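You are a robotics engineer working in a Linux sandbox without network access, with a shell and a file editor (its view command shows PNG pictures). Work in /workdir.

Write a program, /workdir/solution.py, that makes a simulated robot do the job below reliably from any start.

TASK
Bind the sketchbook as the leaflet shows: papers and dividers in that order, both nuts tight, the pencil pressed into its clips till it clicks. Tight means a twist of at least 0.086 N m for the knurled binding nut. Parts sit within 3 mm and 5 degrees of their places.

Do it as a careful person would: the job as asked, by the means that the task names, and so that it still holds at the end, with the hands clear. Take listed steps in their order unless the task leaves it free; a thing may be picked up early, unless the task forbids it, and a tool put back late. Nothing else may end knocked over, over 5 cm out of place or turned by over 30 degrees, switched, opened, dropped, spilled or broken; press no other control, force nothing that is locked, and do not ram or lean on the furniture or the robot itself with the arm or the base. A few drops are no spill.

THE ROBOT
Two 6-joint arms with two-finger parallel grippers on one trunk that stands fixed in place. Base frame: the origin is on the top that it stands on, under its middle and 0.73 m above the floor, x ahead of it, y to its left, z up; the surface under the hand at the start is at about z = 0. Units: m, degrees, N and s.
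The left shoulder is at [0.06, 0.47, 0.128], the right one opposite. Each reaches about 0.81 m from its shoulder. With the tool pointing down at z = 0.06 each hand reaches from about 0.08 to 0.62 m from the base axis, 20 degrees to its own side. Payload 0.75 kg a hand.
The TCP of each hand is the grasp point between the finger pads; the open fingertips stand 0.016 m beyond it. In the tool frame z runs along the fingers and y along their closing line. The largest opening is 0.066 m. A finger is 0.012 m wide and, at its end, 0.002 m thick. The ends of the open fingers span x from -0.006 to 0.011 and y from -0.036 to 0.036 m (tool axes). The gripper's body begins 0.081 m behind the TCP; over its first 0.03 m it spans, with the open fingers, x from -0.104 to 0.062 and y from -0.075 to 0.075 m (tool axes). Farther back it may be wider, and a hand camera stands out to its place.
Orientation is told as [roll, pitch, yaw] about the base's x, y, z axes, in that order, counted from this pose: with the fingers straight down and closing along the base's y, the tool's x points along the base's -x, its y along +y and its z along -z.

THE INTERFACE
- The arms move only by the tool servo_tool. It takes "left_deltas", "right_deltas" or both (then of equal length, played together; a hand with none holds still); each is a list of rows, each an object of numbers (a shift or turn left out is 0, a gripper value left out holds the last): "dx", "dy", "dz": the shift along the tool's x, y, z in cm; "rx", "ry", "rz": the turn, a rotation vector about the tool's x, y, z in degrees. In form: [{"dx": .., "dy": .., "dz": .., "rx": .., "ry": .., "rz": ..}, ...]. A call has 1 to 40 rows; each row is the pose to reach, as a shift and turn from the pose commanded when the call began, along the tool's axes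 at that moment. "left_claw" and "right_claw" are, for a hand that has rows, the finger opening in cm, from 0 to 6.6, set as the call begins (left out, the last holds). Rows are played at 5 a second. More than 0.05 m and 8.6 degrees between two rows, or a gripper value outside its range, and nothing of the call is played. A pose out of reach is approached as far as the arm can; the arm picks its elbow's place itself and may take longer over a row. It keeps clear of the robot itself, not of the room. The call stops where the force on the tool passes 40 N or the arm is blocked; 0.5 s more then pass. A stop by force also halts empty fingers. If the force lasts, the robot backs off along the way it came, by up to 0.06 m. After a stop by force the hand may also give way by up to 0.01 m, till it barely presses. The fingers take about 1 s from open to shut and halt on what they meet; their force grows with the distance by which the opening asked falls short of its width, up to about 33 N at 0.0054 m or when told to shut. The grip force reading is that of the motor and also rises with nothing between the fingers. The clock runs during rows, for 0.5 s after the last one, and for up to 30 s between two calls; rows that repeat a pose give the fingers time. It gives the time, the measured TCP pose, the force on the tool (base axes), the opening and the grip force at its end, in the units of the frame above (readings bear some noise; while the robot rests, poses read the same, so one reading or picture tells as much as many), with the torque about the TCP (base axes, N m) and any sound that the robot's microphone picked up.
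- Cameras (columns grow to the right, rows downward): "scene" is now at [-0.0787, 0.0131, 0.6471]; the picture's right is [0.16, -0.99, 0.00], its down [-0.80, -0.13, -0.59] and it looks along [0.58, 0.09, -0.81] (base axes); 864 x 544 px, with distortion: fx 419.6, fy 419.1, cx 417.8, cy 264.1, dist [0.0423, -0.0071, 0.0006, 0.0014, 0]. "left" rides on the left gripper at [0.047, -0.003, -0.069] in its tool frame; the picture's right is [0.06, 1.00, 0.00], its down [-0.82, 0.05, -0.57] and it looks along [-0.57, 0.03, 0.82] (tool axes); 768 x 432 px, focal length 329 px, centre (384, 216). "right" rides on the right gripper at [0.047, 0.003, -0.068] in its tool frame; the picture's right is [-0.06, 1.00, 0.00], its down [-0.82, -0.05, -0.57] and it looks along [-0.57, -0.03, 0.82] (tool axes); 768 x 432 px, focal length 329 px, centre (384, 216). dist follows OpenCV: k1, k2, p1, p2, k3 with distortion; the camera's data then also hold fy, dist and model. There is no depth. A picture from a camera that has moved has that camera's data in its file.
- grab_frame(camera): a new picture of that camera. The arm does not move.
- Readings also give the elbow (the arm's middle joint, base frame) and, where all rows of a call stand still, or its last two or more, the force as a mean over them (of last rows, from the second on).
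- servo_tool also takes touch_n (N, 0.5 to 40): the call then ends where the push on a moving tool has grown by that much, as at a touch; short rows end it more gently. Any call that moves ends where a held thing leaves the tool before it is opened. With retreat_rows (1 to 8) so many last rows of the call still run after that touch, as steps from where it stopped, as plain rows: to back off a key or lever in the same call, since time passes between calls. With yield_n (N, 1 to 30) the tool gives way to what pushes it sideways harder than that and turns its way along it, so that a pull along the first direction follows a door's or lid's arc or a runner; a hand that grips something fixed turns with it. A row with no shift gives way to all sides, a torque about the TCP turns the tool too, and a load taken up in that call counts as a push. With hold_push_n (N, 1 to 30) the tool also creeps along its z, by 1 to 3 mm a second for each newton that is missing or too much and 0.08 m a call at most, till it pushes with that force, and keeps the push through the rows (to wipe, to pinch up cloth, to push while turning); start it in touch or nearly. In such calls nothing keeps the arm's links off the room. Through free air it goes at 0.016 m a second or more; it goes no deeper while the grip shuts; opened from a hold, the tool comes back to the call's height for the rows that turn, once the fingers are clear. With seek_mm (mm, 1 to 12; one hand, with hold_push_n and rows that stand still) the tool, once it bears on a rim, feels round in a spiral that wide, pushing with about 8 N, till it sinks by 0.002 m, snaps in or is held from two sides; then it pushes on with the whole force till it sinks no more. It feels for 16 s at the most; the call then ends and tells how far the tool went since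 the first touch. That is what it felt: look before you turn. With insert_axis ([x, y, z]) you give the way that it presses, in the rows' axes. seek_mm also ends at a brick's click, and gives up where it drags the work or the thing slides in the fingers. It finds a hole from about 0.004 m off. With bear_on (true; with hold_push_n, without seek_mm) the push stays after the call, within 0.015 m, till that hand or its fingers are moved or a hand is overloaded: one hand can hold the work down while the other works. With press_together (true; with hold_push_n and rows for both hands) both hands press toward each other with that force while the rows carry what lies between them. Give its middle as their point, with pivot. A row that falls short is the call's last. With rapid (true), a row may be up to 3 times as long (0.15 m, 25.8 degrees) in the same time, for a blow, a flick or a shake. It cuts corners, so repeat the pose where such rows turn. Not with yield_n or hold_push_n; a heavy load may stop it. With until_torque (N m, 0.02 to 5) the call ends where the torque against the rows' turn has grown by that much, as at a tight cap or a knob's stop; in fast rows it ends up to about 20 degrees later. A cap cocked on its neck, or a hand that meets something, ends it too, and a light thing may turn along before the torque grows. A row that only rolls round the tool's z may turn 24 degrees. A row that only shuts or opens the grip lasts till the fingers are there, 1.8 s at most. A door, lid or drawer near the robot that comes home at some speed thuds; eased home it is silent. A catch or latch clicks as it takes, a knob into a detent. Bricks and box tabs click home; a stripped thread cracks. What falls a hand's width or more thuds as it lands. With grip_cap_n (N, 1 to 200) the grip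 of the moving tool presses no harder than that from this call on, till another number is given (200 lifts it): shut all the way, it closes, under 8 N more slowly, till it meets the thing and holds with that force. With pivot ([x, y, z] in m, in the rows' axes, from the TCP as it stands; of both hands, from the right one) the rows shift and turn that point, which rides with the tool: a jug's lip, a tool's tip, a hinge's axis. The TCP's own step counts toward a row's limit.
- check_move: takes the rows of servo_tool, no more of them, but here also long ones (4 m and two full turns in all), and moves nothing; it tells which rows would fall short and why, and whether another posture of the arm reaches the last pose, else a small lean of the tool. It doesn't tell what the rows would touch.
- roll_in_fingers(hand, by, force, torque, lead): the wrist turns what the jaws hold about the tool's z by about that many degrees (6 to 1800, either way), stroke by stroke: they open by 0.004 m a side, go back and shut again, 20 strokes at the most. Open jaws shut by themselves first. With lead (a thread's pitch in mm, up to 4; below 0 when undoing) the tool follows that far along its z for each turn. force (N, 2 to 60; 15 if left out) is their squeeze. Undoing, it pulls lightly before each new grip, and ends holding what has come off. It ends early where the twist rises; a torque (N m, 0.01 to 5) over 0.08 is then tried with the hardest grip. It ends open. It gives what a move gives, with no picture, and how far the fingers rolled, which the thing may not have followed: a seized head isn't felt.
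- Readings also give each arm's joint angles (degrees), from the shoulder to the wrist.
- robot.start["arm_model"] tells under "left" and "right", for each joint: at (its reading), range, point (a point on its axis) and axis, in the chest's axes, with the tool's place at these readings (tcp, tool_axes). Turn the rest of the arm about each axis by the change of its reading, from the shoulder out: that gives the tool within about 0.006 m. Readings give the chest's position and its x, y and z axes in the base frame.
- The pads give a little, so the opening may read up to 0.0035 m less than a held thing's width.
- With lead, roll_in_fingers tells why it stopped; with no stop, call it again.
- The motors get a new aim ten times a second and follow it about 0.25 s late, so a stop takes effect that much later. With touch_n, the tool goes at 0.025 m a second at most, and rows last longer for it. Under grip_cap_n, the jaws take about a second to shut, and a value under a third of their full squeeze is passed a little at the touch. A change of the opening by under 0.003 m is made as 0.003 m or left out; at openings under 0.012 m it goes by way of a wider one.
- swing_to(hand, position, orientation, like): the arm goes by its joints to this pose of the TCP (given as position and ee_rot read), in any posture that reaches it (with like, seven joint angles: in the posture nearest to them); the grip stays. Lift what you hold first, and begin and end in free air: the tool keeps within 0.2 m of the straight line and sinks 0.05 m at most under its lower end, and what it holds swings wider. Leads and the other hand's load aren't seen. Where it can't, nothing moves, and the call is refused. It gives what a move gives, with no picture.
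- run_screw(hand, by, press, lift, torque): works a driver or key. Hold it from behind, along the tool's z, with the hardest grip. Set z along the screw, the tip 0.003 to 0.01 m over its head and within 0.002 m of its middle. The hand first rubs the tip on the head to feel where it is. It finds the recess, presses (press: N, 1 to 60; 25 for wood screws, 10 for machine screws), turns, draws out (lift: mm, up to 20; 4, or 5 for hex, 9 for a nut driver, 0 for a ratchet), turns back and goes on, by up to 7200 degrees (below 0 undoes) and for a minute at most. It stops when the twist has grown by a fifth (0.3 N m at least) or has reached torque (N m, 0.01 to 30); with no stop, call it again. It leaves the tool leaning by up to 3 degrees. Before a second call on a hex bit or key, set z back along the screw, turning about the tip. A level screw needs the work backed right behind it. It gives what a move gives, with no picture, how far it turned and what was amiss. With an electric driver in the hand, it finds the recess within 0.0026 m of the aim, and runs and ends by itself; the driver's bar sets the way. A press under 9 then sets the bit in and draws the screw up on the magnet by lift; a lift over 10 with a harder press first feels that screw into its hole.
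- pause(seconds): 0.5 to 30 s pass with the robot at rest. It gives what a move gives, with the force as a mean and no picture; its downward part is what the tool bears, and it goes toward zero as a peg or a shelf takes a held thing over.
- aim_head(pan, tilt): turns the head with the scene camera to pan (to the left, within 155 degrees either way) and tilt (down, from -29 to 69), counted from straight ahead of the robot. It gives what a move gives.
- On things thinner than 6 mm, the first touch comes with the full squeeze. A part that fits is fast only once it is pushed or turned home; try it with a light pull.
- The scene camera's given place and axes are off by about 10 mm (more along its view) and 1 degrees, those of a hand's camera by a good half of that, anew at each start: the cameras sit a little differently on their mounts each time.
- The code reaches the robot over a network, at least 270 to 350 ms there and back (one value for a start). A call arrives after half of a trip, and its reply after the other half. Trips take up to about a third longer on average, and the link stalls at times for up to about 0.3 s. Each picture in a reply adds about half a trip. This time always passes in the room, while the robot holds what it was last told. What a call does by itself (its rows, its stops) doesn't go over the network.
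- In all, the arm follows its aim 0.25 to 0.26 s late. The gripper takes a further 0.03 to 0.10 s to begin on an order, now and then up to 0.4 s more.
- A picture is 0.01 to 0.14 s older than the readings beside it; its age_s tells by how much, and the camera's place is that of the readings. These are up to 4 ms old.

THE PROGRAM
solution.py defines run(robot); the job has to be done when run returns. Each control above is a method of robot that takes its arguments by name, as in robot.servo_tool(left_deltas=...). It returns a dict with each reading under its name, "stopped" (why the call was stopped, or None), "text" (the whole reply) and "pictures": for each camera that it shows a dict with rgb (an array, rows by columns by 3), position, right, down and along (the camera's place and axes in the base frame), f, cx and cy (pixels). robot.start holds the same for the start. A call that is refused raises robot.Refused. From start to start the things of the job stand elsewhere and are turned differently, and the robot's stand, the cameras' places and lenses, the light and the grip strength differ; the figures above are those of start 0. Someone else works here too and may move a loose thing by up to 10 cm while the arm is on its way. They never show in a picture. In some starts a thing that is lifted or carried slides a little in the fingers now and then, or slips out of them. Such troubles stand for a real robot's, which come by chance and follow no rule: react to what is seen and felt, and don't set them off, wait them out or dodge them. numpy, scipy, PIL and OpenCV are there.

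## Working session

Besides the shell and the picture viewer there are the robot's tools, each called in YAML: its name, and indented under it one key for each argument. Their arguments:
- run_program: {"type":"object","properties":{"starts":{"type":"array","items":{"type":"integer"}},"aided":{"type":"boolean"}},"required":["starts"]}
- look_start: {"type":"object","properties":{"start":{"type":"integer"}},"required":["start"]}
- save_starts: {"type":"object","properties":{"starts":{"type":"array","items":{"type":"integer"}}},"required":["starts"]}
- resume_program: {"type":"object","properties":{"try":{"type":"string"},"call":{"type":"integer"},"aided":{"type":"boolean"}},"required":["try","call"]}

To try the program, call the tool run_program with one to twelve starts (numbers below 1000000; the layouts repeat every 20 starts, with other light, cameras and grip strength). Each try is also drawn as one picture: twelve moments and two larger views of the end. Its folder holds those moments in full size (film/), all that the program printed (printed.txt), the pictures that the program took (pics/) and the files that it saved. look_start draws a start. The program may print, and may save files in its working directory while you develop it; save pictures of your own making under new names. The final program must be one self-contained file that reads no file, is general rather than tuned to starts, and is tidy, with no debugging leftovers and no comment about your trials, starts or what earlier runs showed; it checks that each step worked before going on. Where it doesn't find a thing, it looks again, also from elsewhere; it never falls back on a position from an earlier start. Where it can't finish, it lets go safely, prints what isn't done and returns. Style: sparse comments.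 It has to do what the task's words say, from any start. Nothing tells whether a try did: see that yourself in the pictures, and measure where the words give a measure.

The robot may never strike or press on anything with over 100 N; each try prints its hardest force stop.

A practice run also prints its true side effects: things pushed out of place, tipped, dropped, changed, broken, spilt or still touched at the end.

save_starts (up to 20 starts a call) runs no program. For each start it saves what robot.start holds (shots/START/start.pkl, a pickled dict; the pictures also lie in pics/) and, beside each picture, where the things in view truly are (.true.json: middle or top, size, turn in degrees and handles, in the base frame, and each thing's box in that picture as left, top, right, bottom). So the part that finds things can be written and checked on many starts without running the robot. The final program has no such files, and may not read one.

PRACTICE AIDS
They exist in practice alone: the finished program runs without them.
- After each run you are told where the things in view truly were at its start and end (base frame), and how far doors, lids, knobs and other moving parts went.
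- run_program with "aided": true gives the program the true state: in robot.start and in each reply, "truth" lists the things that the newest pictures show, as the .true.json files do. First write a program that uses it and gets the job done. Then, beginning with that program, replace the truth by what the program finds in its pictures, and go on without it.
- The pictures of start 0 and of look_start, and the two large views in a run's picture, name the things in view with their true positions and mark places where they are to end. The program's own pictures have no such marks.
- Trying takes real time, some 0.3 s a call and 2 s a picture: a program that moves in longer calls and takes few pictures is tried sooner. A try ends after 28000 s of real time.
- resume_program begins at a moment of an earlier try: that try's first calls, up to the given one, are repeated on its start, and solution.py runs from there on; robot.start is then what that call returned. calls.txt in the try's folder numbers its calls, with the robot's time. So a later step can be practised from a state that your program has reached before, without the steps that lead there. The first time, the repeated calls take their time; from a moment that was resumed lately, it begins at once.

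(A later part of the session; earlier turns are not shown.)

```bash
cd /workdir && ls runs/051_start77 && tail -n 130 runs/051_start77/calls.txt | cut -c1-220 && ls runs/051_start77/pics | tail -60 | grep png | tr '\n' ' '
```

```text
calls.txt
film
film.png
pics
printed.txt
solution.py
207 401.1 s servo_tool
208 402.9 s servo_tool
209 404.7 s servo_tool
210 405.0 s grab_frame
211 410.1 s servo_tool
212 412.9 s servo_tool
213 413.2 s grab_frame
214 415.5 s servo_tool
215 415.8 s grab_frame
216 418.1 s servo_tool
217 420.0 s servo_tool
218 422.2 s servo_tool
219 424.0 s servo_tool
220 425.6 s servo_tool
221 429.0 s servo_tool
222 430.8 s servo_tool
223 434.3 s servo_tool
224 436.9 s servo_tool
225 438.8 s servo_tool
226 441.3 s servo_tool
227 443.1 s servo_tool
228 444.1 s swing_to
229 446.2 s servo_tool
230 448.0 s servo_tool
231 449.0 s swing_to
232 452.9 s servo_tool
233 453.2 s grab_frame
234 458.2 s servo_tool
235 464.0 s servo_tool
236 465.3 s aim_head
237 465.6 s grab_frame
238 472.1 s servo_tool
239 474.0 s servo_tool
240 474.3 s grab_frame
241 476.4 s servo_tool
242 476.7 s grab_frame
243 480.0 s servo_tool
244 481.2 s servo_tool
245 482.4 s servo_tool
246 483.7 s servo_tool
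247 485.9 s servo_tool
248 488.1 s servo_tool
249 490.3 s servo_tool
250 492.2 s servo_tool
251 494.8 s servo_tool
252 496.8 s servo_tool
253 498.7 s servo_tool
254 500.8 s servo_tool
255 502.8 s servo_tool
256 504.6 s servo_tool
257 504.9 s grab_frame
258 510.6 s servo_tool
259 512.2 s servo_tool
260 513.5 s aim_head
261 513.9 s grab_frame
262 520.3 s servo_tool
263 520.6 s grab_frame
264 523.0 s servo_tool
265 523.3 s grab_frame
266 525.6 s servo_tool
267 527.5 s servo_tool
268 528.7 s servo_tool
269 530.9 s servo_tool
270 532.7 s servo_tool
271 535.4 s servo_tool
272 537.2 s servo_tool
273 539.6 s servo_tool
274 542.0 s servo_tool
275 543.9 s servo_tool
276 546.3 s servo_tool
277 548.1 s servo_tool
278 549.1 s swing_to
279 551.1 s servo_tool
280 553.0 s servo_tool
281 554.0 s swing_to
282 557.3 s servo_tool
283 557.6 s grab_frame
284 559.8 s servo_tool
285 565.4 s servo_tool
286 566.8 s aim_head
287 567.1 s grab_frame
288 573.5 s servo_tool
289 575.3 s servo_tool
290 575.6 s grab_frame
291 578.1 s servo_tool
292 578.4 s grab_frame
293 580.4 s servo_tool
294 582.2 s servo_tool
295 584.3 s servo_tool
296 586.1 s servo_tool
297 588.1 s servo_tool
298 590.0 s servo_tool
299 594.0 s servo_tool
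300 599.8 s servo_tool
301 600.2 s grab_frame
302 605.2 s servo_tool
303 611.0 s servo_tool
304 612.3 s aim_head
305 612.6 s grab_frame
306 619.1 s servo_tool
307 620.9 s servo_tool
308 621.2 s grab_frame
309 623.9 s servo_tool
310 624.2 s grab_frame
311 626.3 s servo_tool
312 628.1 s servo_tool
313 630.2 s servo_tool
314 632.0 s servo_tool
315 634.0 s servo_tool
316 635.8 s servo_tool
317 639.8 s servo_tool
318 645.7 s servo_tool
319 646.0 s grab_frame
320 651.0 s servo_tool
321 656.9 s servo_tool
322 658.2 s aim_head
323 658.5 s grab_frame
324 665.2 s servo_tool
325 667.0 s servo_tool
326 667.3 s grab_frame
327 670.1 s servo_tool
328 670.4 s grab_frame
329 672.5 s servo_tool
330 674.3 s servo_tool
331 676.4 s servo_tool
332 678.2 s servo_tool
333 680.2 s servo_tool
334 682.1 s servo_tool
335 687.5 s servo_tool
336 689.4 s servo_tool
204_right.png 213_right.png 216_left.png 218_left.png 229_left.png 237_left.png 239_left.png 248_left.png 251_right.png 253_right.png 273_right.png 277_scene.png 280_left.png 282_left.png 298_left.png 302_scene.png 304_right.png 306_right.png 325_right.png 329_scene.png 332_left.png 334_left.png 344_right.png 348_scene.png 351_left.png 353_left.png 363_right.png 367_scene.png 370_left.png 372_left.png 
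```

```bash
cd /workdir && cat src/f_leaves.py
```

```text
class Stacking:
    """Takes one leaf and threads it onto the posts."""

    def __init__(self, bench, leaf):
        self.bench, self.book, self.leaf = bench, bench.book, leaf
        self.arm, self.held = None, None

    def __call__(self, again):
        bench, leaf = self.bench, self.leaf
        if again:
            if self.held is not None and self.lies_right():
                return
            bench.survey()
            if not self.book.covers(bench.spot(leaf, RISER)[:3, 3], 25 * MM):
                bench.square_book(bench.left)
                bench.survey()
        leaf.pose, self.held = bench.spot(leaf, RISER), None
        self.arm = bench.nearer(leaf.pose[:3, 3])
        self.pick()
        self.thread()
        check(self.lies_right(), f'the {leaf.name} does not lie flat on the stack')

    def see(self, view):
        """Updates the pose of the leaf; gives how much that changed."""
        leaf, before = self.leaf, self.leaf.pose
        floors = (RISER, 0, BOARD) + (self.book.height, POST_TOP) * bool(self.book.covers(before[:3, 3], 20 * MM))
        score, found = locate_leaf(view, leaf, before, floors)
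        log(leaf.name, score, found.share, gap(before, found.pose) * U6, found.pose[2, 3] * 1e3)  #D
        keep('pick', view, T=found.pose, leaf=leaf.name, near=before)  #D
        check(score > 0.35 and found.share > 0.4, f'the {leaf.name} is not where it was')
        leaf.pose = found.pose
        return norm(gap(before, leaf.pose)[:3]), abs(gap(before, leaf.pose)[5])

    def pick(self):
        arm, leaf, flip = self.arm, self.leaf, self.arm is self.bench.right
        if leaf.width < WIDTH and yaw_of(leaf.pose) > -90 * DEG:
            leaf.pose = turned(leaf.pose)
        close, by_way_of = False, CRUISE
        for _ in range(6):
            goal = shifted(grasp(leaf.pose, flip, -0.022, 2 * MM), EZ * (0.018 if close else 0.06))
            self.bench.travel(arm, goal, by_way_of)
            shift, turn = self.see(arm.look())
            if close and shift < 12 * MM and turn < 8 * DEG:
                break
            close, by_way_of = turn < 20 * DEG, CRUISE * (close or turn > 20 * DEG)
        else:
            raise Trouble(f'the {leaf.name} does not lie still')
        raised_thin = leaf.pose[2, 3] > BOARD + 3 * MM and leaf.thick < 6 * MM
        goal = grasp(leaf.pose, flip, -0.022, (2 if raised_thin else 0.3) * MM)
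        arm.grip(min(OPEN, leaf.width + 14 * MM))
        arm.land(goal, short=0.5 * MM)
        log('at', arm.miss(goal) * U6)  #D
        self.held = inv(arm.tool) @ leaf.pose
        arm.seize(leaf.width, leaf.squeeze, leaf.name)

    def see_held(self):
        arm, leaf, view = self.arm, self.leaf, self.arm.look()
        found = fit_leaf(view, leaf, arm.tool @ self.held, spread(3, 3, 3, 3))
        log('  held', found.share, gap(self.held, inv(arm.tool) @ found.pose) * U6)  #D
        keep('held', view, T=found.pose, leaf=leaf.name)  #D
        check(abs(arm.opening - leaf.width) < 4 * MM and found.share > 0.35, f'the {leaf.name} is not in the fingers')
        view.hide(apply(found.pose, leaf.corners()))
        self.held = inv(arm.tool) @ found.pose
        return view

    def over(self, z, aside=0.0):
        """The tool's pose that has the leaf's underside this far over the tops of the posts."""
        return self.book.pose @ frame([0, POSTS[0, 1] - self.leaf.holes[0, 1] - aside, POST_TOP + z]) @ inv(self.held)

    def holes(self):
        return apply(inv(self.book.pose) @ self.arm.tool @ self.held, self.leaf.holes) - POSTS - EZ * POST_TOP

    def goes_on(self, middle):
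        arm = self.arm
        arm.sink(apply(self.over(-4 * MM), middle)[2], middle)
        for last in (False, True):
            if -2.5 * MM < self.holes()[:, 2].mean() < -0.7 * MM:
                arm.sink(apply(self.over(-4 * MM), middle)[2], middle)
            self.see_held()
            log('  seen', self.holes().ravel() * 1e3)  #D
            if self.holes()[:, 2].max() < -1.8 * MM:
                return True
            if not last:
                arm.wiggle()
        return False

    def slide_down(self, goal):
        """Lowers the hand in stages. Where the leaf catches on the posts it is rocked free; if that fails, it stays."""
        arm = self.arm
        way = max(0, arm.tool[2, 3] - goal[2, 3])
        for height in np.linspace(way, 0, 2 + int(way / (8 * MM)))[1:]:
            stage = shifted(goal, EZ * height)
            arm.move(stage, pace=0.004)
            for _ in range(3):
                if arm.miss(stage)[2] < -3.5 * MM:
                    log('  CAUGHT', height * 1e3, arm.miss(stage) * U6, arm.reply[arm.side + '_force'])  #D
                    arm.wiggle()
            log('   stage', height * 1e3, arm.miss(stage)[:3] * 1e3)  #D
            if arm.miss(stage)[2] < -6 * MM:
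                return

    def thread(self):
        arm, leaf, book = self.arm, self.leaf, self.book
        aside = 31 * MM if leaf.width == WIDTH else 19 * MM
        self.bench.travel(arm, self.over(12 * MM, aside), 0.07)
        for _ in range(7):
            arm.move(self.over(8 * MM, aside), pace=0.01)
            self.bench.see_posts(self.see_held(), [0, 1])
            middle = apply(self.held, leaf.holes.mean(0))
            arm.move(self.over(7 * MM), pace=0.01)
            arm.line_up(self.over(-0.5 * MM), middle)
            log('  lined', self.holes().ravel() * 1e3)  #D
            if self.goes_on(middle):
                break
            arm.move(shifted(arm.tool, EZ * 12 * MM), pace=0.01)
        else:
            raise Trouble(f'the {leaf.name} does not go onto the posts')
        tips = -apply(inv(self.held), EZ * TIP)[2]
        self.slide_down(self.over(book.height + max(tips, 0) + 1.5 * MM - POST_TOP))
        log('  lowered', self.holes().ravel() * 1e3)  #D
        arm.release(leaf.width + 10 * MM)
        arm.move(raised(shifted(arm.tool, EZ * 0.03), 0.07), pace=0.015)
        arm.grip(OPEN)
        book.pose = level(book.pose, 0)

    def gap_under(self):
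        """How far the leaf hangs over the stack, if both posts pass through it; else None."""
        arm, leaf, book = self.arm, self.leaf, self.book
        self.bench.travel(arm, grasp(book.pose, arm is self.bench.right, -0.03, -max(0.07, book.height + 0.05)))
        view, seat = arm.look(), book.pose @ book.seat(leaf)
        heights = np.arange(book.height, POST_TOP, 7 * MM)
        guesses = [seat] + [find_leaf(view, leaf, level(seat, z), 0.03, 12)[1] for z in heights]
        found = max((fit_leaf(view, leaf, T, spread(3, 1.5, 3, 3)) for T in guesses), key=lambda found: found.hits)
        miss = apply(inv(seat) @ found.pose, leaf.holes) - leaf.holes
        grid = np.mgrid[-1:1:21j, -1:1:7j, 1:2].T.reshape(-1, 3)
        face = apply(found.pose, grid * [0.46 * LENGTH, 0.4 * leaf.width, leaf.thick])
        colour = sample(view.likeness(leaf.colour) - view.likeness(book.top.colour), view.pixel(face)) @ view.shows(face)
        under = level(found.pose @ inv(book.seat(leaf)), 0)
        posts = min(book.find_posts(view, under, 2 * MM)[0])
        log('  lies', found.share, colour / max(1, view.shows(face).sum()), miss.ravel() * 1e3, posts)  #D
        keep('lies', view, T=found.pose, leaf=leaf.name)  #D
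        if found.share < 0.45 or colour <= 0.3 * view.shows(face).sum():
            return None
        if np.abs(miss[:, :2]).max() > 4.5 * MM:
            if posts < 0.3:
                return None
            book.pose = under
        return miss[:, 2].max()

    def press_down(self, gap_under):
        arm, leaf, book = self.arm, self.leaf, self.book
        goal = grasp(book.pose @ shifted(book.seat(leaf), EZ * leaf.thick), arm is self.bench.right, 0, 0)
        arm.grip(leaf.width / 2)
        arm.land(shifted(goal, EZ * gap_under), tolerance=1.5 * MM, short=2 * MM)
        self.slide_down(goal)
        arm.press(8)
        arm.move(raised(arm.tool, CRUISE), pace=0.015)
        arm.grip(OPEN)

    def lies_right(self):
        """Looks whether the leaf lies on the stack, and presses it down if it hangs; if so it becomes part of the book."""
        gap_under = self.gap_under()
        if gap_under is not None and gap_under > 3.5 * MM:
            self.press_down(gap_under)
            gap_under = self.gap_under()
        right = gap_under is not None and gap_under < 4.5 * MM
        if right:
            self.book.leaves.append(self.leaf)
        return right
```

```bash
cd /workdir && cat src/c_parts.py && cat dev/lib.py && cat dev/res.py
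```

```text
LENGTH, WIDTH = 160 * MM, 56 * MM
POSTS = np.array([[-55, 19.5, 0], [55, 19.5, 0]]) * MM
POST_TOP, POST_RADIUS, HOLE_RADIUS = 50 * MM, 2.55 * MM, 3 * MM
RISER = 26 * MM


def rectangle(length, width):
    return np.array([[-1, -1], [1, -1], [1, 1], [-1, 1]]) * [length / 2, width / 2]


def box(length, width, low, high):
    return np.array([[*corner, z] for corner in rectangle(length, width) for z in (low, high)])


class Leaf:
    """A flat part. Its frame is in the middle of its underside, x toward the tabs, y toward the spine."""

    def __init__(self, name, colour, thick, squeeze, width=WIDTH, tab=False):
        self.name, self.colour, self.thick, self.squeeze, self.width, self.tab = name, colour, thick, squeeze, width, tab
        self.holes = POSTS * [1, width == WIDTH, 0]
        self.pose = None

    def outline(self, eye, rims=False):
        rows = prism(rectangle(LENGTH, self.width), 0, self.thick, eye, rims)
        return rows[rows[:, 0] < LENGTH / 2 - 0.1 * MM] if self.tab else rows

    def shape(self, eye):
        return np.vstack([self.outline(eye, True)] + [ring(h + EZ * self.thick, HOLE_RADIUS, 12) for h in self.holes])

    def corners(self):
        return box(LENGTH + 16 * MM * self.tab, self.width, 0, self.thick)


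def post_outline(post, base, eye):
    profile = [(POST_RADIUS, base + MM), (POST_RADIUS, POST_TOP - 1.5 * MM), (1.5 * MM, POST_TOP)]
    rows = lathe(post, profile, eye, 1.2 * MM)
    return rows[rows[:, 2] > base + 1.01 * MM]


def fit_leaf(view, leaf, guess, room, shape=None):
    rough = fit(view, leaf.outline, guess, room, (20, 12, 6), leaf.colour)
    return fit(view, shape or leaf.shape, rough.pose, room, (6, 3.5, 2.5, 2.5), prior=guess)


def find_leaf(view, leaf, near, half, turn):
    """The best match for a leaf that lies level at the height of near, within half and turn of it."""
    yaws = yaw_of(near) + np.arange(-turn, turn + 1, 3) * DEG
    score, top = find_bar(view, leaf.colour, (LENGTH, leaf.width), near[:3, 3] + EZ * leaf.thick, (half, half), yaws)
    return score, shifted(top, -EZ * leaf.thick)


def locate_leaf(view, leaf, near, floors):
    """The score and the fit of a leaf that lies near this pose, level on one of these floors or leaning on something.

    Sheen can hide the colour of a leaf's end, so its place along its length is taken from its edges and holes.
    """
    def settle(rough, room):
        return fit(view, leaf.shape, slide(view, leaf.shape, rough.pose, 0.1)[1], room, (4, 2.5, 2.5))
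    score, on_floors = 0, []
    leaning = [settle(fit(view, leaf.shape, near, spread(5, 1, 1, 2), (9, 5, 3)), spread(3, 3, 3, 2))]
    for z in floors:
        match, guess = find_leaf(view, leaf, level(near, z), 0.045, 9)
        score = max(score, match)
        on_floors.append(settle(fit_leaf(view, leaf, guess, spread(10, 0.5, 0.3, 4)), spread(3, 1, 0.6, 2)))
        leaning.append(settle(fit_leaf(view, leaf, guess, spread(10, 8, 5, 4)), spread(3, 10, 8, 2)))
    k, other = np.argmax([found.share for found in on_floors]), max(leaning, key=lambda found: found.share)
    if abs(on_floors[k].pose[2, 3] - floors[k]) < 2 * MM:
        on_floors[k].pose = level(on_floors[k].pose, floors[k])
    return score, on_floors[k] if on_floors[k].share > 0.85 * other.share else other


class Book:
    """The back cover and what is stacked on it."""

    def __init__(self):
        self.leaves = [Leaf('back cover', 'blue', 4 * MM, 20)]
        self.nuts = {}
        self.pose = None

    @property
    def height(self):
        return sum(leaf.thick for leaf in self.leaves)

    @property
    def bare(self):
        return [k for k in (0, 1) if k not in self.nuts]

    def seat(self, leaf):
        """Where a leaf lies, or is to lie, in the book's frame."""
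        below = self.leaves[:self.leaves.index(leaf)] if leaf in self.leaves else self.leaves
        return frame(POSTS[0] - leaf.holes[0] + EZ * sum(other.thick for other in below))

    @property
    def top(self):
        return [leaf for leaf in self.leaves if leaf.width == WIDTH][-1]

    def face(self):
        """The part of the top leaf that the strip leaves in sight, and its place in the book's frame."""
        top, covered = self.top, self.leaves[-1].width % WIDTH
        return Leaf(top.name, top.colour, top.thick, 0, WIDTH - covered, top.tab), shifted(self.seat(top), -EY * covered / 2)

    def covers(self, pts, margin=0.0):
        return np.all(np.abs(apply(inv(self.pose), pts)[..., :2]) < [LENGTH / 2 + margin, WIDTH / 2 + margin], -1)

    def posts(self, eye):
        return np.vstack([np.zeros((0, 9))] + [post_outline(POSTS[k], max(self.height, 20 * MM), eye) for k in self.bare])

    def shape(self, eye):
        seats = [(leaf, self.seat(leaf)[:3, 3]) for leaf in self.leaves[self.leaves.index(self.top):]]
        parts = [(leaf.outline(eye - at, True), at) for leaf, at in seats]
        parts += [(NUT_FACE, POSTS[k] + EZ * z) for k, z in self.nuts.items()]
        return np.vstack([rows + np.r_[at, np.zeros(6)] for rows, at in parts] + [self.posts(eye)])

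    def fit(self, view, guess, room):
        face, seat = self.face()
        rough = fit(view, face.outline, guess @ seat, room, (20, 12, 6), face.colour)
        return fit(view, self.shape, rough.pose @ inv(seat), room, (9, 6, 3.5, 2.5, 2.5), prior=guess)

    def find_posts(self, view, near, half=14 * MM):
        """Matches the outlines of the posts against the brass in the picture: their scores from 0 to 1 and the pose."""
        steps = np.arange(-half, half + 1e-6, 0.5 * MM)
        shifts = np.stack(np.broadcast_arrays(steps[:, None], steps[None], 0.0), -1).reshape(-1, 1, 3)
        scores = []
        for k, post in enumerate(POSTS):
            rows = post_outline(post, max(self.height, 37 * MM), apply(inv(near), view.eye))
            inner, outer = (view.pixel(apply(near, rows[:, :3] + d * rows[:, 6:] + shifts)) for d in (-0.9 * MM, 1.2 * MM))
            shown = sample(view.free, inner) * sample(view.free, outer)
            brass = view.likeness('brass')
            match = (shown * sample(brass, inner) * (1 - sample(brass, outer))).sum(1) * (k in self.bare)
            scores.append((match / np.maximum(shown.sum(1), 0.6 * len(rows))).reshape(len(steps), -1))
        row = np.argmax(cv2.blur(scores[0], (1, 2)).max(1) + cv2.blur(scores[1], (1, 2)).max(1))
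        best, ys = [score[row].max() for score in scores], [steps[np.argmax(score[row])] for score in scores]
        if min(best) < 0.2:
            ys = [ys[np.argmax(best)]] * 2
        yaw = (ys[1] - ys[0]) / (POSTS[1, 0] - POSTS[0, 0])
        return best, near @ flat([steps[row] + yaw * POSTS[0, 1], np.mean(ys), 0], yaw)

    def fit_posts(self, view, guess, room):
        rough = fit(view, self.posts, guess, room, (5, 3), 'brass')
        return fit(view, self.shape, rough.pose, room, (3, 2.5, 2), prior=guess)
import pickle,glob,sys,time,os
open('/tmp/all.py','w').write(''.join(open(f).read() for f in sorted(glob.glob('/workdir/src/*.py')))); exec(compile(open('/tmp/all.py').read(),'/tmp/all.py','exec'))
np.set_printoptions(precision=2,suppress=True,linewidth=200)
class R_: pass
U6=np.r_[[1e3]*3,[1/DEG]*3]
def draw(view,items,gamma=0.75,scale=1):
    im=(np.clip(view.rgb[:,:,::-1]/255.,0,1)**gamma*255).astype(np.uint8).copy()
    im[view.free<0.5]=(im[view.free<0.5]*0.75).astype(np.uint8)
    im=cv2.resize(im,None,fx=scale,fy=scale,interpolation=cv2.INTER_CUBIC)
    for shape,T in items:
        r=shape(apply(inv(T),view.eye)); uv=(view.pixel(apply(T,r[:,:3]))+0.5)*scale-0.5
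        for u in uv: cv2.circle(im,tuple(np.round(u*4).astype(int)),4,(255,0,255),-1,cv2.LINE_AA,2)
    return im
def mont(ims,nc,out='/workdir/v/a.png',sc=1):
    ims=list(ims)
    while len(ims)%nc: ims.append(ims[0]*0)
    m=np.vstack([np.hstack(ims[i:i+nc]) for i in range(0,len(ims),nc)])
    cv2.imwrite(out,cv2.resize(m,None,fx=sc,fy=sc,interpolation=cv2.INTER_AREA))
def plot(series,w=480,h=320,title=''):
    im=np.full((h,w,3),255,np.uint8); X=np.concatenate([np.asarray(s[0],float) for s in series]); Y=np.concatenate([np.asarray(s[1],float) for s in series])
    x0,x1,y0,y1=X.min(),X.max()+1e-9,Y.min(),Y.max()+1e-9
    for k,(x,y) in enumerate(series):
        c=[(200,0,0),(0,0,200),(0,150,0),(0,0,0),(200,0,200)][k%5]
        P=np.c_[40+(np.asarray(x)-x0)/(x1-x0)*(w-50),h-20-(np.asarray(y)-y0)/(y1-y0)*(h-40)].astype(np.int32)
        cv2.polylines(im,[P],False,c,1,cv2.LINE_AA)
        for p in P: cv2.circle(im,tuple(int(v) for v in p),2,c,-1)
    for t,p in (('%.2f'%y1,(0,24)),('%.2f'%y0,(0,h-22)),('%.2f'%x0,(40,h-4)),('%.2f'%x1,(w-50,h-4)),(title,(w//2,12))): cv2.putText(im,t,p,0,0.4,(0,0,0))
    return im
def log(*a): print(*a)
def keep(*a,**k): pass
def views(run=None): return pickle.load(open((run or last())+'/views.pkl','rb'))
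def unkeep(d):
    if 'png' in d: d=dict(d,rgb=cv2.imdecode(d['png'],-1),free=cv2.imdecode(d['free'],-1))
    v=View(dict(rgb=d['rgb'],f=d['f'][0],fy=d['f'][1],cx=d['c'][0]+.5,cy=d['c'][1]+.5,dist=d.get('dist',np.zeros(5))),d['pose']); v.free=d['free'].astype('f4'); return v
def crop(v,items,at,scale=6,size=(384,384),gamma=0.75):
    u=np.round(v.pixel(at)).astype(int); w,h=size[0]//scale,size[1]//scale; x0,y0=u[0]-w//2,u[1]-h//2
    im=(np.clip(v.rgb[:,:,::-1]/255.,0,1)**gamma*255).astype(np.uint8); im=cv2.copyMakeBorder(im,400,400,400,400,0)
    x0=np.clip(x0,-399,v.rgb.shape[1]+399-w); y0=np.clip(y0,-399,v.rgb.shape[0]+399-h)
    im=cv2.resize(im[y0+400:y0+400+h,x0+400:x0+400+w],size,interpolation=cv2.INTER_CUBIC)
    for k,(shape,T) in enumerate(items):
        r=shape(apply(inv(T),v.eye)); uv=(v.pixel(apply(T,r[:,:3]))-[x0,y0]+0.5)*np.array(size)/[w,h]-0.5
        for p in uv: cv2.circle(im,tuple(np.round(p*4).astype(int)),5,[(255,0,255),(0,0,255),(255,255,0)][k%3],-1,cv2.LINE_AA,2)
    return im
def last(): return sorted(glob.glob('/workdir/runs/*'))[-1]
def mark(*a): pass
import pickle,sys,glob,base64,os
run=glob.glob('/workdir/runs/'+sys.argv[1]+'*')[0]; m=pickle.load(open(run+'/marks.pkl','rb'))[sys.argv[2]]
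os.system('sh /workdir/dev/build.sh '+sys.argv[3])
open('/workdir/solution.py','a').write('\nRESUME=%r\n'%base64.b64encode(pickle.dumps(m)))
print(os.path.basename(run),'call',m['call'])
```

```bash
cd /workdir && python - <<'E'
import cv2,numpy as np
ims=[cv2.imread('runs/051_start77/pics/%s.png'%n) for n in ['332_left','334_left','351_left','353_left','280_left','282_left']]
ims=[(np.clip(i/255.,0,1)**0.7*255).astype('u1') for i in ims]
cv2.imwrite('v/a.png',np.vstack([np.hstack(ims[i:i+2]) for i in (0,2,4)]))
E
cat src/d_arm.py
```

```text
JOINTS = [0, 1, 3, 4, 5, 6]
OPEN = 66 * MM
TIP = 16.5 * MM
ARM_STIFFNESS = np.array([200, 205, 360])
# One finger in the tool frame, with y counted from its pad: both corners of its tip and a point up each edge.
FINGER = np.array([[8.6, 0.4, 17.4], [-1.2, -0.1, 16.0], [15.6, 18.1, -20.0], [-18.3, 4.7, -30.0]]) * MM


def fingers(opening):
    return [(FINGER + [0, opening / 2, 0]) * [1, side, 1] for side in (1, -1)]


def finger_edges(opening):
    rows = []
    for side, (a, b, c, d) in zip((1, -1), fingers(opening)):
        rows += [line(a, b, EZ, 1.5 * MM), line(a, c, EY * side, 1.5 * MM), line(b, d, -EY * side, 2 * MM)]
    return np.vstack(rows)


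class Arm:
    """One arm with its camera. It learns the errors of its joints and makes up for their friction."""

    def __init__(self, robot, side, both):
        self.robot, self.side, self.sign, self.both = robot, side, 1 if side == 'left' else -1, both
        model, chest = robot.start['arm_model'][side], np.array(robot.start['chest position'])
        self.zero = np.radians(model['at'])[JOINTS]
        self.limits = np.radians(model['range'])[JOINTS]
        self.points = np.array(model['point'])[JOINTS] + chest
        self.axes = unit(np.array(model['axis'])[JOINTS])
        self.home = frame(model['tcp'] + chest, Rotation.from_matrix(np.transpose(model['tool_axes'])).as_matrix())
        self.mount = inv(self.home) @ given_pose(robot.start['pictures'][side])
        self.mount[:3, 3] = np.array([46.8, -2.9 * self.sign, -69]) * MM
        # Six joint offsets, the camera's shift and turn on its mount, and x, y and yaw of a landmark.
        self.errors = np.zeros(15)
        self.doubt = np.diag(np.r_[np.array([1, 0.6, 1, 2.5, 2.5, 2.5]) * DEG, [5 * MM] * 3, [0.6 * DEG] * 3, 0, 0, 0] ** 2)
        self.trim = np.zeros((2, 6))
        self.aim, self.adrift = None, True
        self.source, self.heard = None, ''
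        self.base = np.eye(4)
        self.take(robot.start)

    def chain(self, q):
        T, axes, points = self.base, [], []
        for axis, point, angle in zip(self.axes, self.points, q - self.zero):
            axes.append(T[:3, :3] @ axis)
            points.append(apply(T, point))
            R = rot(axis * angle)
            T = T @ frame(point - R @ point, R)
        return T @ self.home, np.array(axes), np.array(points)

    def fk(self, q):
        return self.chain(q)[0]

    def ik(self, goal, q):
        for _ in range(40):
            T, axes, points = self.chain(q)
            J = np.vstack([np.cross(axes, T[:3, 3] - points).T, axes.T])
            change = np.linalg.solve(J.T @ J + 1e-6 * np.eye(6), J.T @ gap(T, goal))
            q = q + change * min(1, 0.3 / max(np.abs(change).max(), 1e-9))
            if np.abs(change).max() < 1e-5:
                break
        return q

    @property
    def clockwise(self):
        return np.sign(self.axes[5] @ self.home[:3, 2])

    @property
    def tool(self):
        return self.fk(self.q + self.errors[:6])

    def camera(self, q):
        return self.fk(q + self.errors[:6]) @ self.mount @ frame(self.errors[6:9], rot(self.errors[9:12]))

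    def solve(self, goal):
        """The joint readings at which the tool is truly at goal, or None."""
        q = self.q + self.errors[:6]
        here, there = (np.arctan2(*(T[:3, 3] - self.points[0])[1::-1]) for T in (self.tool, goal))
        q[0] += wrap(there - here) * self.axes[0, 2]
        q[5] += yaw_of(inv(self.fk(q)) @ goal) * self.clockwise
        q = self.ik(goal, q)
        missed = norm(gap(self.fk(q), goal))
        q = q - self.errors[:6]
        q[5] = wrap(q[5])
        inside = np.all((q > self.limits[:, 0] + 2 * DEG) & (q < self.limits[:, 1] - 2 * DEG))
        return q if inside and missed < 1e-3 else None

    def take(self, reply):
        self.reply = reply
        R = Rotation.from_euler('xyz', reply[self.side + '_ee_rot'], degrees=True).as_matrix() @ DOWN
        pose = self.base @ frame(reply[self.side + '_position'], R)
        self.q = self.ik(pose, np.radians(reply[self.side + '_joint angles'])[JOINTS])
        self.opening = reply[self.side + '_opening']
        self.heard += str(reply.get('heard', ''))
        if reply.get('heard'): log('HEARD', reply['heard'])  #D

    def slack(self, q):
        """How far each joint's aim must lead it to move it down or up."""
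        points = self.chain(q)[2]
        out = norm((points[4] - points[0])[:2])
        return np.array([[-0.15, -0.1 - 4.9 * out, -0.7, -0.15, -0.2, -0.2],
                         [0.15, 0.3 - 1.1 * out, 0.0, 0.15, 0.2, 0.2]]) * DEG + self.trim

    def swing(self, q):
        """Goes by the joints, after which the commanded pose is known exactly."""
        check(q is not None, f'the {self.side} arm has no posture for its goal')
        aim = q + self.slack(q)[0] * [0, 1, 1, 0, 0, 0]
        T = inv(self.base) @ self.fk(aim)
        angles = Rotation.from_matrix(T[:3, :3] @ DOWN).as_euler('xyz', degrees=True)
        self.take(self.robot.swing_to(hand=self.side, position=T[:3, 3].tolist(), orientation=angles.tolist(),
                                      like=np.degrees(np.insert(aim, 2, 0)).tolist()))
        self.aim, self.adrift = aim, False

    def send(self, steps, **options):
        rows = [dict(zip(('dx', 'dy', 'dz', 'rx', 'ry', 'rz'), np.r_[D[:3, 3] * 100, rotvec(D[:3, :3]) / DEG].tolist()))
                for D in steps]
        self.take(self.robot.servo_tool(**{self.side + '_deltas': rows}, **options))

    def play(self, aims, **options):
        path = [self.aim]
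        for aim in aims:
            d, turn = gap(self.fk(path[-1]), self.fk(aim)), aim - path[-1]
            n = max(norm(d[:3]) / (45 * MM), norm(d[3:]) / (8 * DEG)) if turn[:5].any() else abs(turn[5]) / (23.5 * DEG)
            path += list(np.linspace(path[-1], aim, int(n) + 2)[1:])
        for i in range(1, len(path), 40):
            base = inv(self.fk(self.aim))
            self.send([base @ self.fk(aim) for aim in path[i:i + 40]], **options)
            self.aim = path[i:i + 40][-1]
            if self.reply['stopped']:
                for arm in self.both:
                    arm.take(self.reply)
                    arm.aim, arm.adrift = arm.q, True
                log('STOP', self.reply['stopped'])  #D
                raise Trouble(f'the {self.side} arm was stopped: {self.reply["stopped"]}')

    def move(self, *goals, pace=0.035, **options):
        """Goes through these poses in straight lines."""
        q, lead, aims = self.q, self.aim - self.q, []
        for goal in goals:
            end = self.solve(goal)
            if end is None:
                raise Trouble(f'the {self.side} arm cannot reach {np.round(goal[:3, 3], 2)}')
            start, origin = q, self.fk(q + self.errors[:6])[:3, 3]
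            n = 1 + int(1.4 * max(norm(goal[:3, 3] - origin) / pace, np.abs(end - start).max() / (8 * DEG)))
            for s in np.sin(np.arange(1, n + 1) / n * np.pi / 2) ** 2:
                seed = start + s * (end - start) + self.errors[:6]
                pose = frame(origin + s * (goal[:3, 3] - origin), self.fk(seed)[:3, :3])
                last, q = q, self.ik(pose, seed) - self.errors[:6]
                lead = np.clip(lead + 25 * (q - last), *self.slack(q))
                aims.append(q + lead)
        self.play(aims + aims[-1:] * 3, **options)
        edges, late = self.slack(q), q - self.q
        for side in (0, 1):
            sliding = (lead == edges[side]) & (np.abs(q - start) > DEG) & (np.abs(late) < 0.6 * DEG)
            self.trim[side] += 0.3 * late * sliding

    def steps(self, goal, point):
        """Joint changes that take a point of the tool to its place in goal, and how the first three move it.

        The wrist moves in jerks, so it is left alone where it is nearly right.
        """
        q = self.q + self.errors[:6]
        T, axes, points = self.chain(q)
        change = self.ik(goal, q) - q
        change[3:] *= np.abs(change[3:]) > np.array([0.6, 0.7, 0.25]) * DEG
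        J = np.cross(axes, apply(T, point) - points).T
        change[:3] = np.linalg.solve(J[:, :3], apply(goal, point) - apply(T, point) - J[:, 3:] @ change[3:])
        return change, J[:, :3]

    def nudge(self, change, rows=2):
        """Pushes the joints that are to move past their friction, and leaves the others where it holds them best."""
        lead, (low, high) = self.aim - self.q, self.slack(self.q)
        push = np.where(change > 0, np.clip(lead, high - 0.05 * DEG, high + 0.3 * DEG),
                        np.clip(lead, low - 0.3 * DEG, low + 0.05 * DEG))
        lead = np.where(change == 0, (low + high) / 2, push)
        self.play([self.q + lead + change * min(1, (k + 1) / max(1, rows - 2)) for k in range(rows)])

    def line_up(self, goal, point=np.zeros(3), tolerance=0.4 * MM, hover=(3.5 * MM, 10 * MM), tries=14):
        """Holds a point above its place in goal, so that lowering the shoulder alone takes it there."""
        for _ in range(tries):
            change, J = self.steps(goal, point)
            above = -change[1] * J[2, 1]
            change[:3] *= np.abs(change[:3]) * np.linalg.norm(J[:2], axis=0) > tolerance
            change[1] = 0 if hover[0] < above < hover[1] else (np.mean(hover) - above) / J[2, 1]
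            if not change.any():
                return True
            self.nudge(change)
        return False

    def sink(self, z, point=np.zeros(3)):
        """Lowers a point of the tool to this height by the shoulder alone."""
        rate = self.steps(self.tool, point)[1][2, 1]
        self.nudge(np.eye(6)[1] * (z - apply(self.tool, point)[2]) / rate, 7)

    def land(self, goal, point=np.zeros(3), tolerance=0.8 * MM, short=MM, above=6 * MM):
        """Comes straight down to goal from just above it."""
        self.move(shifted(goal, EZ * above), pace=0.01)
        self.line_up(goal, point, tolerance, (above / 2, above + 4 * MM), 8)
        z = apply(goal, point)[2]
        for _ in range(3):
            if apply(self.tool, point)[2] > z + short:
                self.sink(z, point)

    def bearing(self, push):
        """The aim at which the joints stay and the tool presses down with this force."""
        T, axes, points = self.chain(self.q)
        torques = np.cross(axes, T[:3, 3] - points) @ (-EZ * push)
        return self.q + self.slack(self.q).mean(0) + np.r_[torques[:3] / ARM_STIFFNESS, 0, 0, 0]

    def press(self, push):
        self.play(list(np.linspace(self.aim, self.bearing(push), 5)[1:]))

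    def wiggle(self):
        """Rocks the wrist round, so that the rim of a hole that sticks on the cone of a post slides down it."""
        round_trip = [np.r_[0, 0, 0, np.cos(t), np.sin(t), 0] * 1.3 * DEG for t in np.arange(9) * np.pi / 4]
        self.play([self.aim + change for change in round_trip] + [self.aim])

    def roll(self, angle, opening, pace=23 * DEG, push=0):
        """Sets the fingers, then turns the last joint alone to this angle; gives the torque that it is left with."""
        start = self.bearing(push)
        turning = np.linspace(start, np.r_[start[:5], angle], 2 + int(abs(angle - start[5]) / pace))
        self.play([self.aim, *turning], **{self.side + '_claw': opening * 100}, grip_cap_n=200)
        return abs(self.tool[:3, 2] @ self.reply[self.side + '_torque'])

    def miss(self, goal, point=np.zeros(3)):
        T = self.tool
        return np.r_[apply(goal, point) - apply(T, point), gap(T, goal)[3:]]

    def grip(self, opening, force=200):
        self.play([self.bearing(0)] * 5, **{self.side + '_claw': opening * 100}, grip_cap_n=force)

    def seize(self, width, force, what):
        """Shuts the fingers on a thing of this width and notes where it can be put back."""
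        source = self.tool
        self.grip(0, force)
        log('  seized', what, self.opening * 1e3, self.reply[self.side + '_grasp_force'])  #D
        check(-3.5 * MM < self.opening - width < 2 * MM, f'the fingers missed the {what}')
        self.source = source

    def release(self, opening):
        self.source = None
        self.grip(min(OPEN, opening))

    def resync(self):
        if self.adrift:
            self.swing(self.q)

    def look(self):
        pic = self.robot.grab_frame(camera=self.side)['pictures'][self.side]
        view = View(pic, self.camera(self.q))
        for finger in fingers(self.opening):
            a, b, c, d = view.pixel(apply(self.tool, finger))
            view.hide(np.array([a, b, a + 8 * (c - a), b + 8 * (d - b)]), flat=True)
        return view

    def update(self, H, miss, noise, gate=np.inf):
        S = H @ self.doubt @ H.T + noise
        if miss @ np.linalg.solve(S, miss) > gate:
            return False
        gain = self.doubt @ H.T @ np.linalg.inv(S)
        self.errors = self.errors + gain @ miss
        self.doubt = self.doubt - gain @ S @ gain.T
        return True

    def find_fingers(self):
        """Learns where the camera sits on the hand from the outline of the open fingers."""
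        pic = self.robot.grab_frame(camera=self.side)['pictures'][self.side]
        view, rows = View(pic, self.mount), finger_edges(OPEN)
        light = cv2.GaussianBlur(view.tone[..., 2], (0, 0), 1.7)
        uv = view.pixel(rows[:, :3])
        normal = unit(view.pixel(rows[:, :3] + 1e-4 * rows[:, 3:6]) - uv)[:, ::-1] * [1, -1]
        normal *= np.sign((normal * (view.pixel(rows[:, :3] + 1e-4 * rows[:, 6:]) - uv)).sum(1))[:, None]
        shifts = np.mgrid[-16:17, -16:17, -20:21:4].reshape(3, -1).T * MM @ self.mount[:3, :3].T
        uv = view.pixel(rows[:, :3] + shifts[:, None])
        contrast = np.clip(sample(light, uv + 4 * normal) - sample(light, uv - 4 * normal), -0.5, 0.5)
        best = shifts[np.argmax(contrast @ (1 + 2 * rows[:, 8]))]
        rows[:, 2] -= TIP
        found = fit(view, lambda eye: rows, frame(best + EZ * TIP), spread(6, 6, 1, 1), (6, 3, 2.5))
        H = np.hstack([np.zeros((6, 6)), camera_effect(view.pose, found.pose), np.zeros((6, 3))])
        noise = np.linalg.inv(found.info + np.eye(6)) + np.diag(spread(0.3, 0.3, 2, 2) ** 2)
        return found.share > 0.6 and self.update(H, gap(found.pose, frame(EZ * TIP)), noise)

    def learn(self, view, found, height, same):
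        """Learns from a thing that lies level at a known height; same if it is the one last seen, unmoved."""
        self.doubt[:6, :6] += np.eye(6) * (0.05 * DEG) ** 2
        if not same:
            self.errors[12:] = [*found.pose[:2, 3], yaw_of(found.pose)]
            self.doubt[12:], self.doubt[:, 12:] = 0, 0
            self.doubt[12:, 12:] = np.diag([0.03, 0.03, 0.2]) ** 2
        _, axes, points = self.chain(self.q + self.errors[:6])
        joints = np.vstack([np.cross(axes, found.pose[:3, 3] - points).T, axes.T])
        H = np.hstack([joints, camera_effect(view.pose, found.pose), -np.eye(6)[:, [0, 1, 5]]])
        noise = np.linalg.inv(found.info + np.eye(6)) + np.diag(spread(0.3, 0.5, 0.3, 0.15) ** 2)
        if not self.update(H, gap(found.pose, flat([*self.errors[12:14], height], self.errors[14])), noise, 40):
            return same and self.learn(view, found, height, False)
        found.pose = self.camera(self.q) @ inv(view.pose) @ found.pose
        view.pose = self.camera(self.q)
        return True


def camera_effect(camera, thing):
    """How a shift and a turn of the camera move the pose at which it sees a thing."""
    R = camera[:3, :3]
    return np.block([[R, np.cross(R.T, thing[:3, 3] - camera[:3, 3]).T], [np.zeros((3, 3)), R]])
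```

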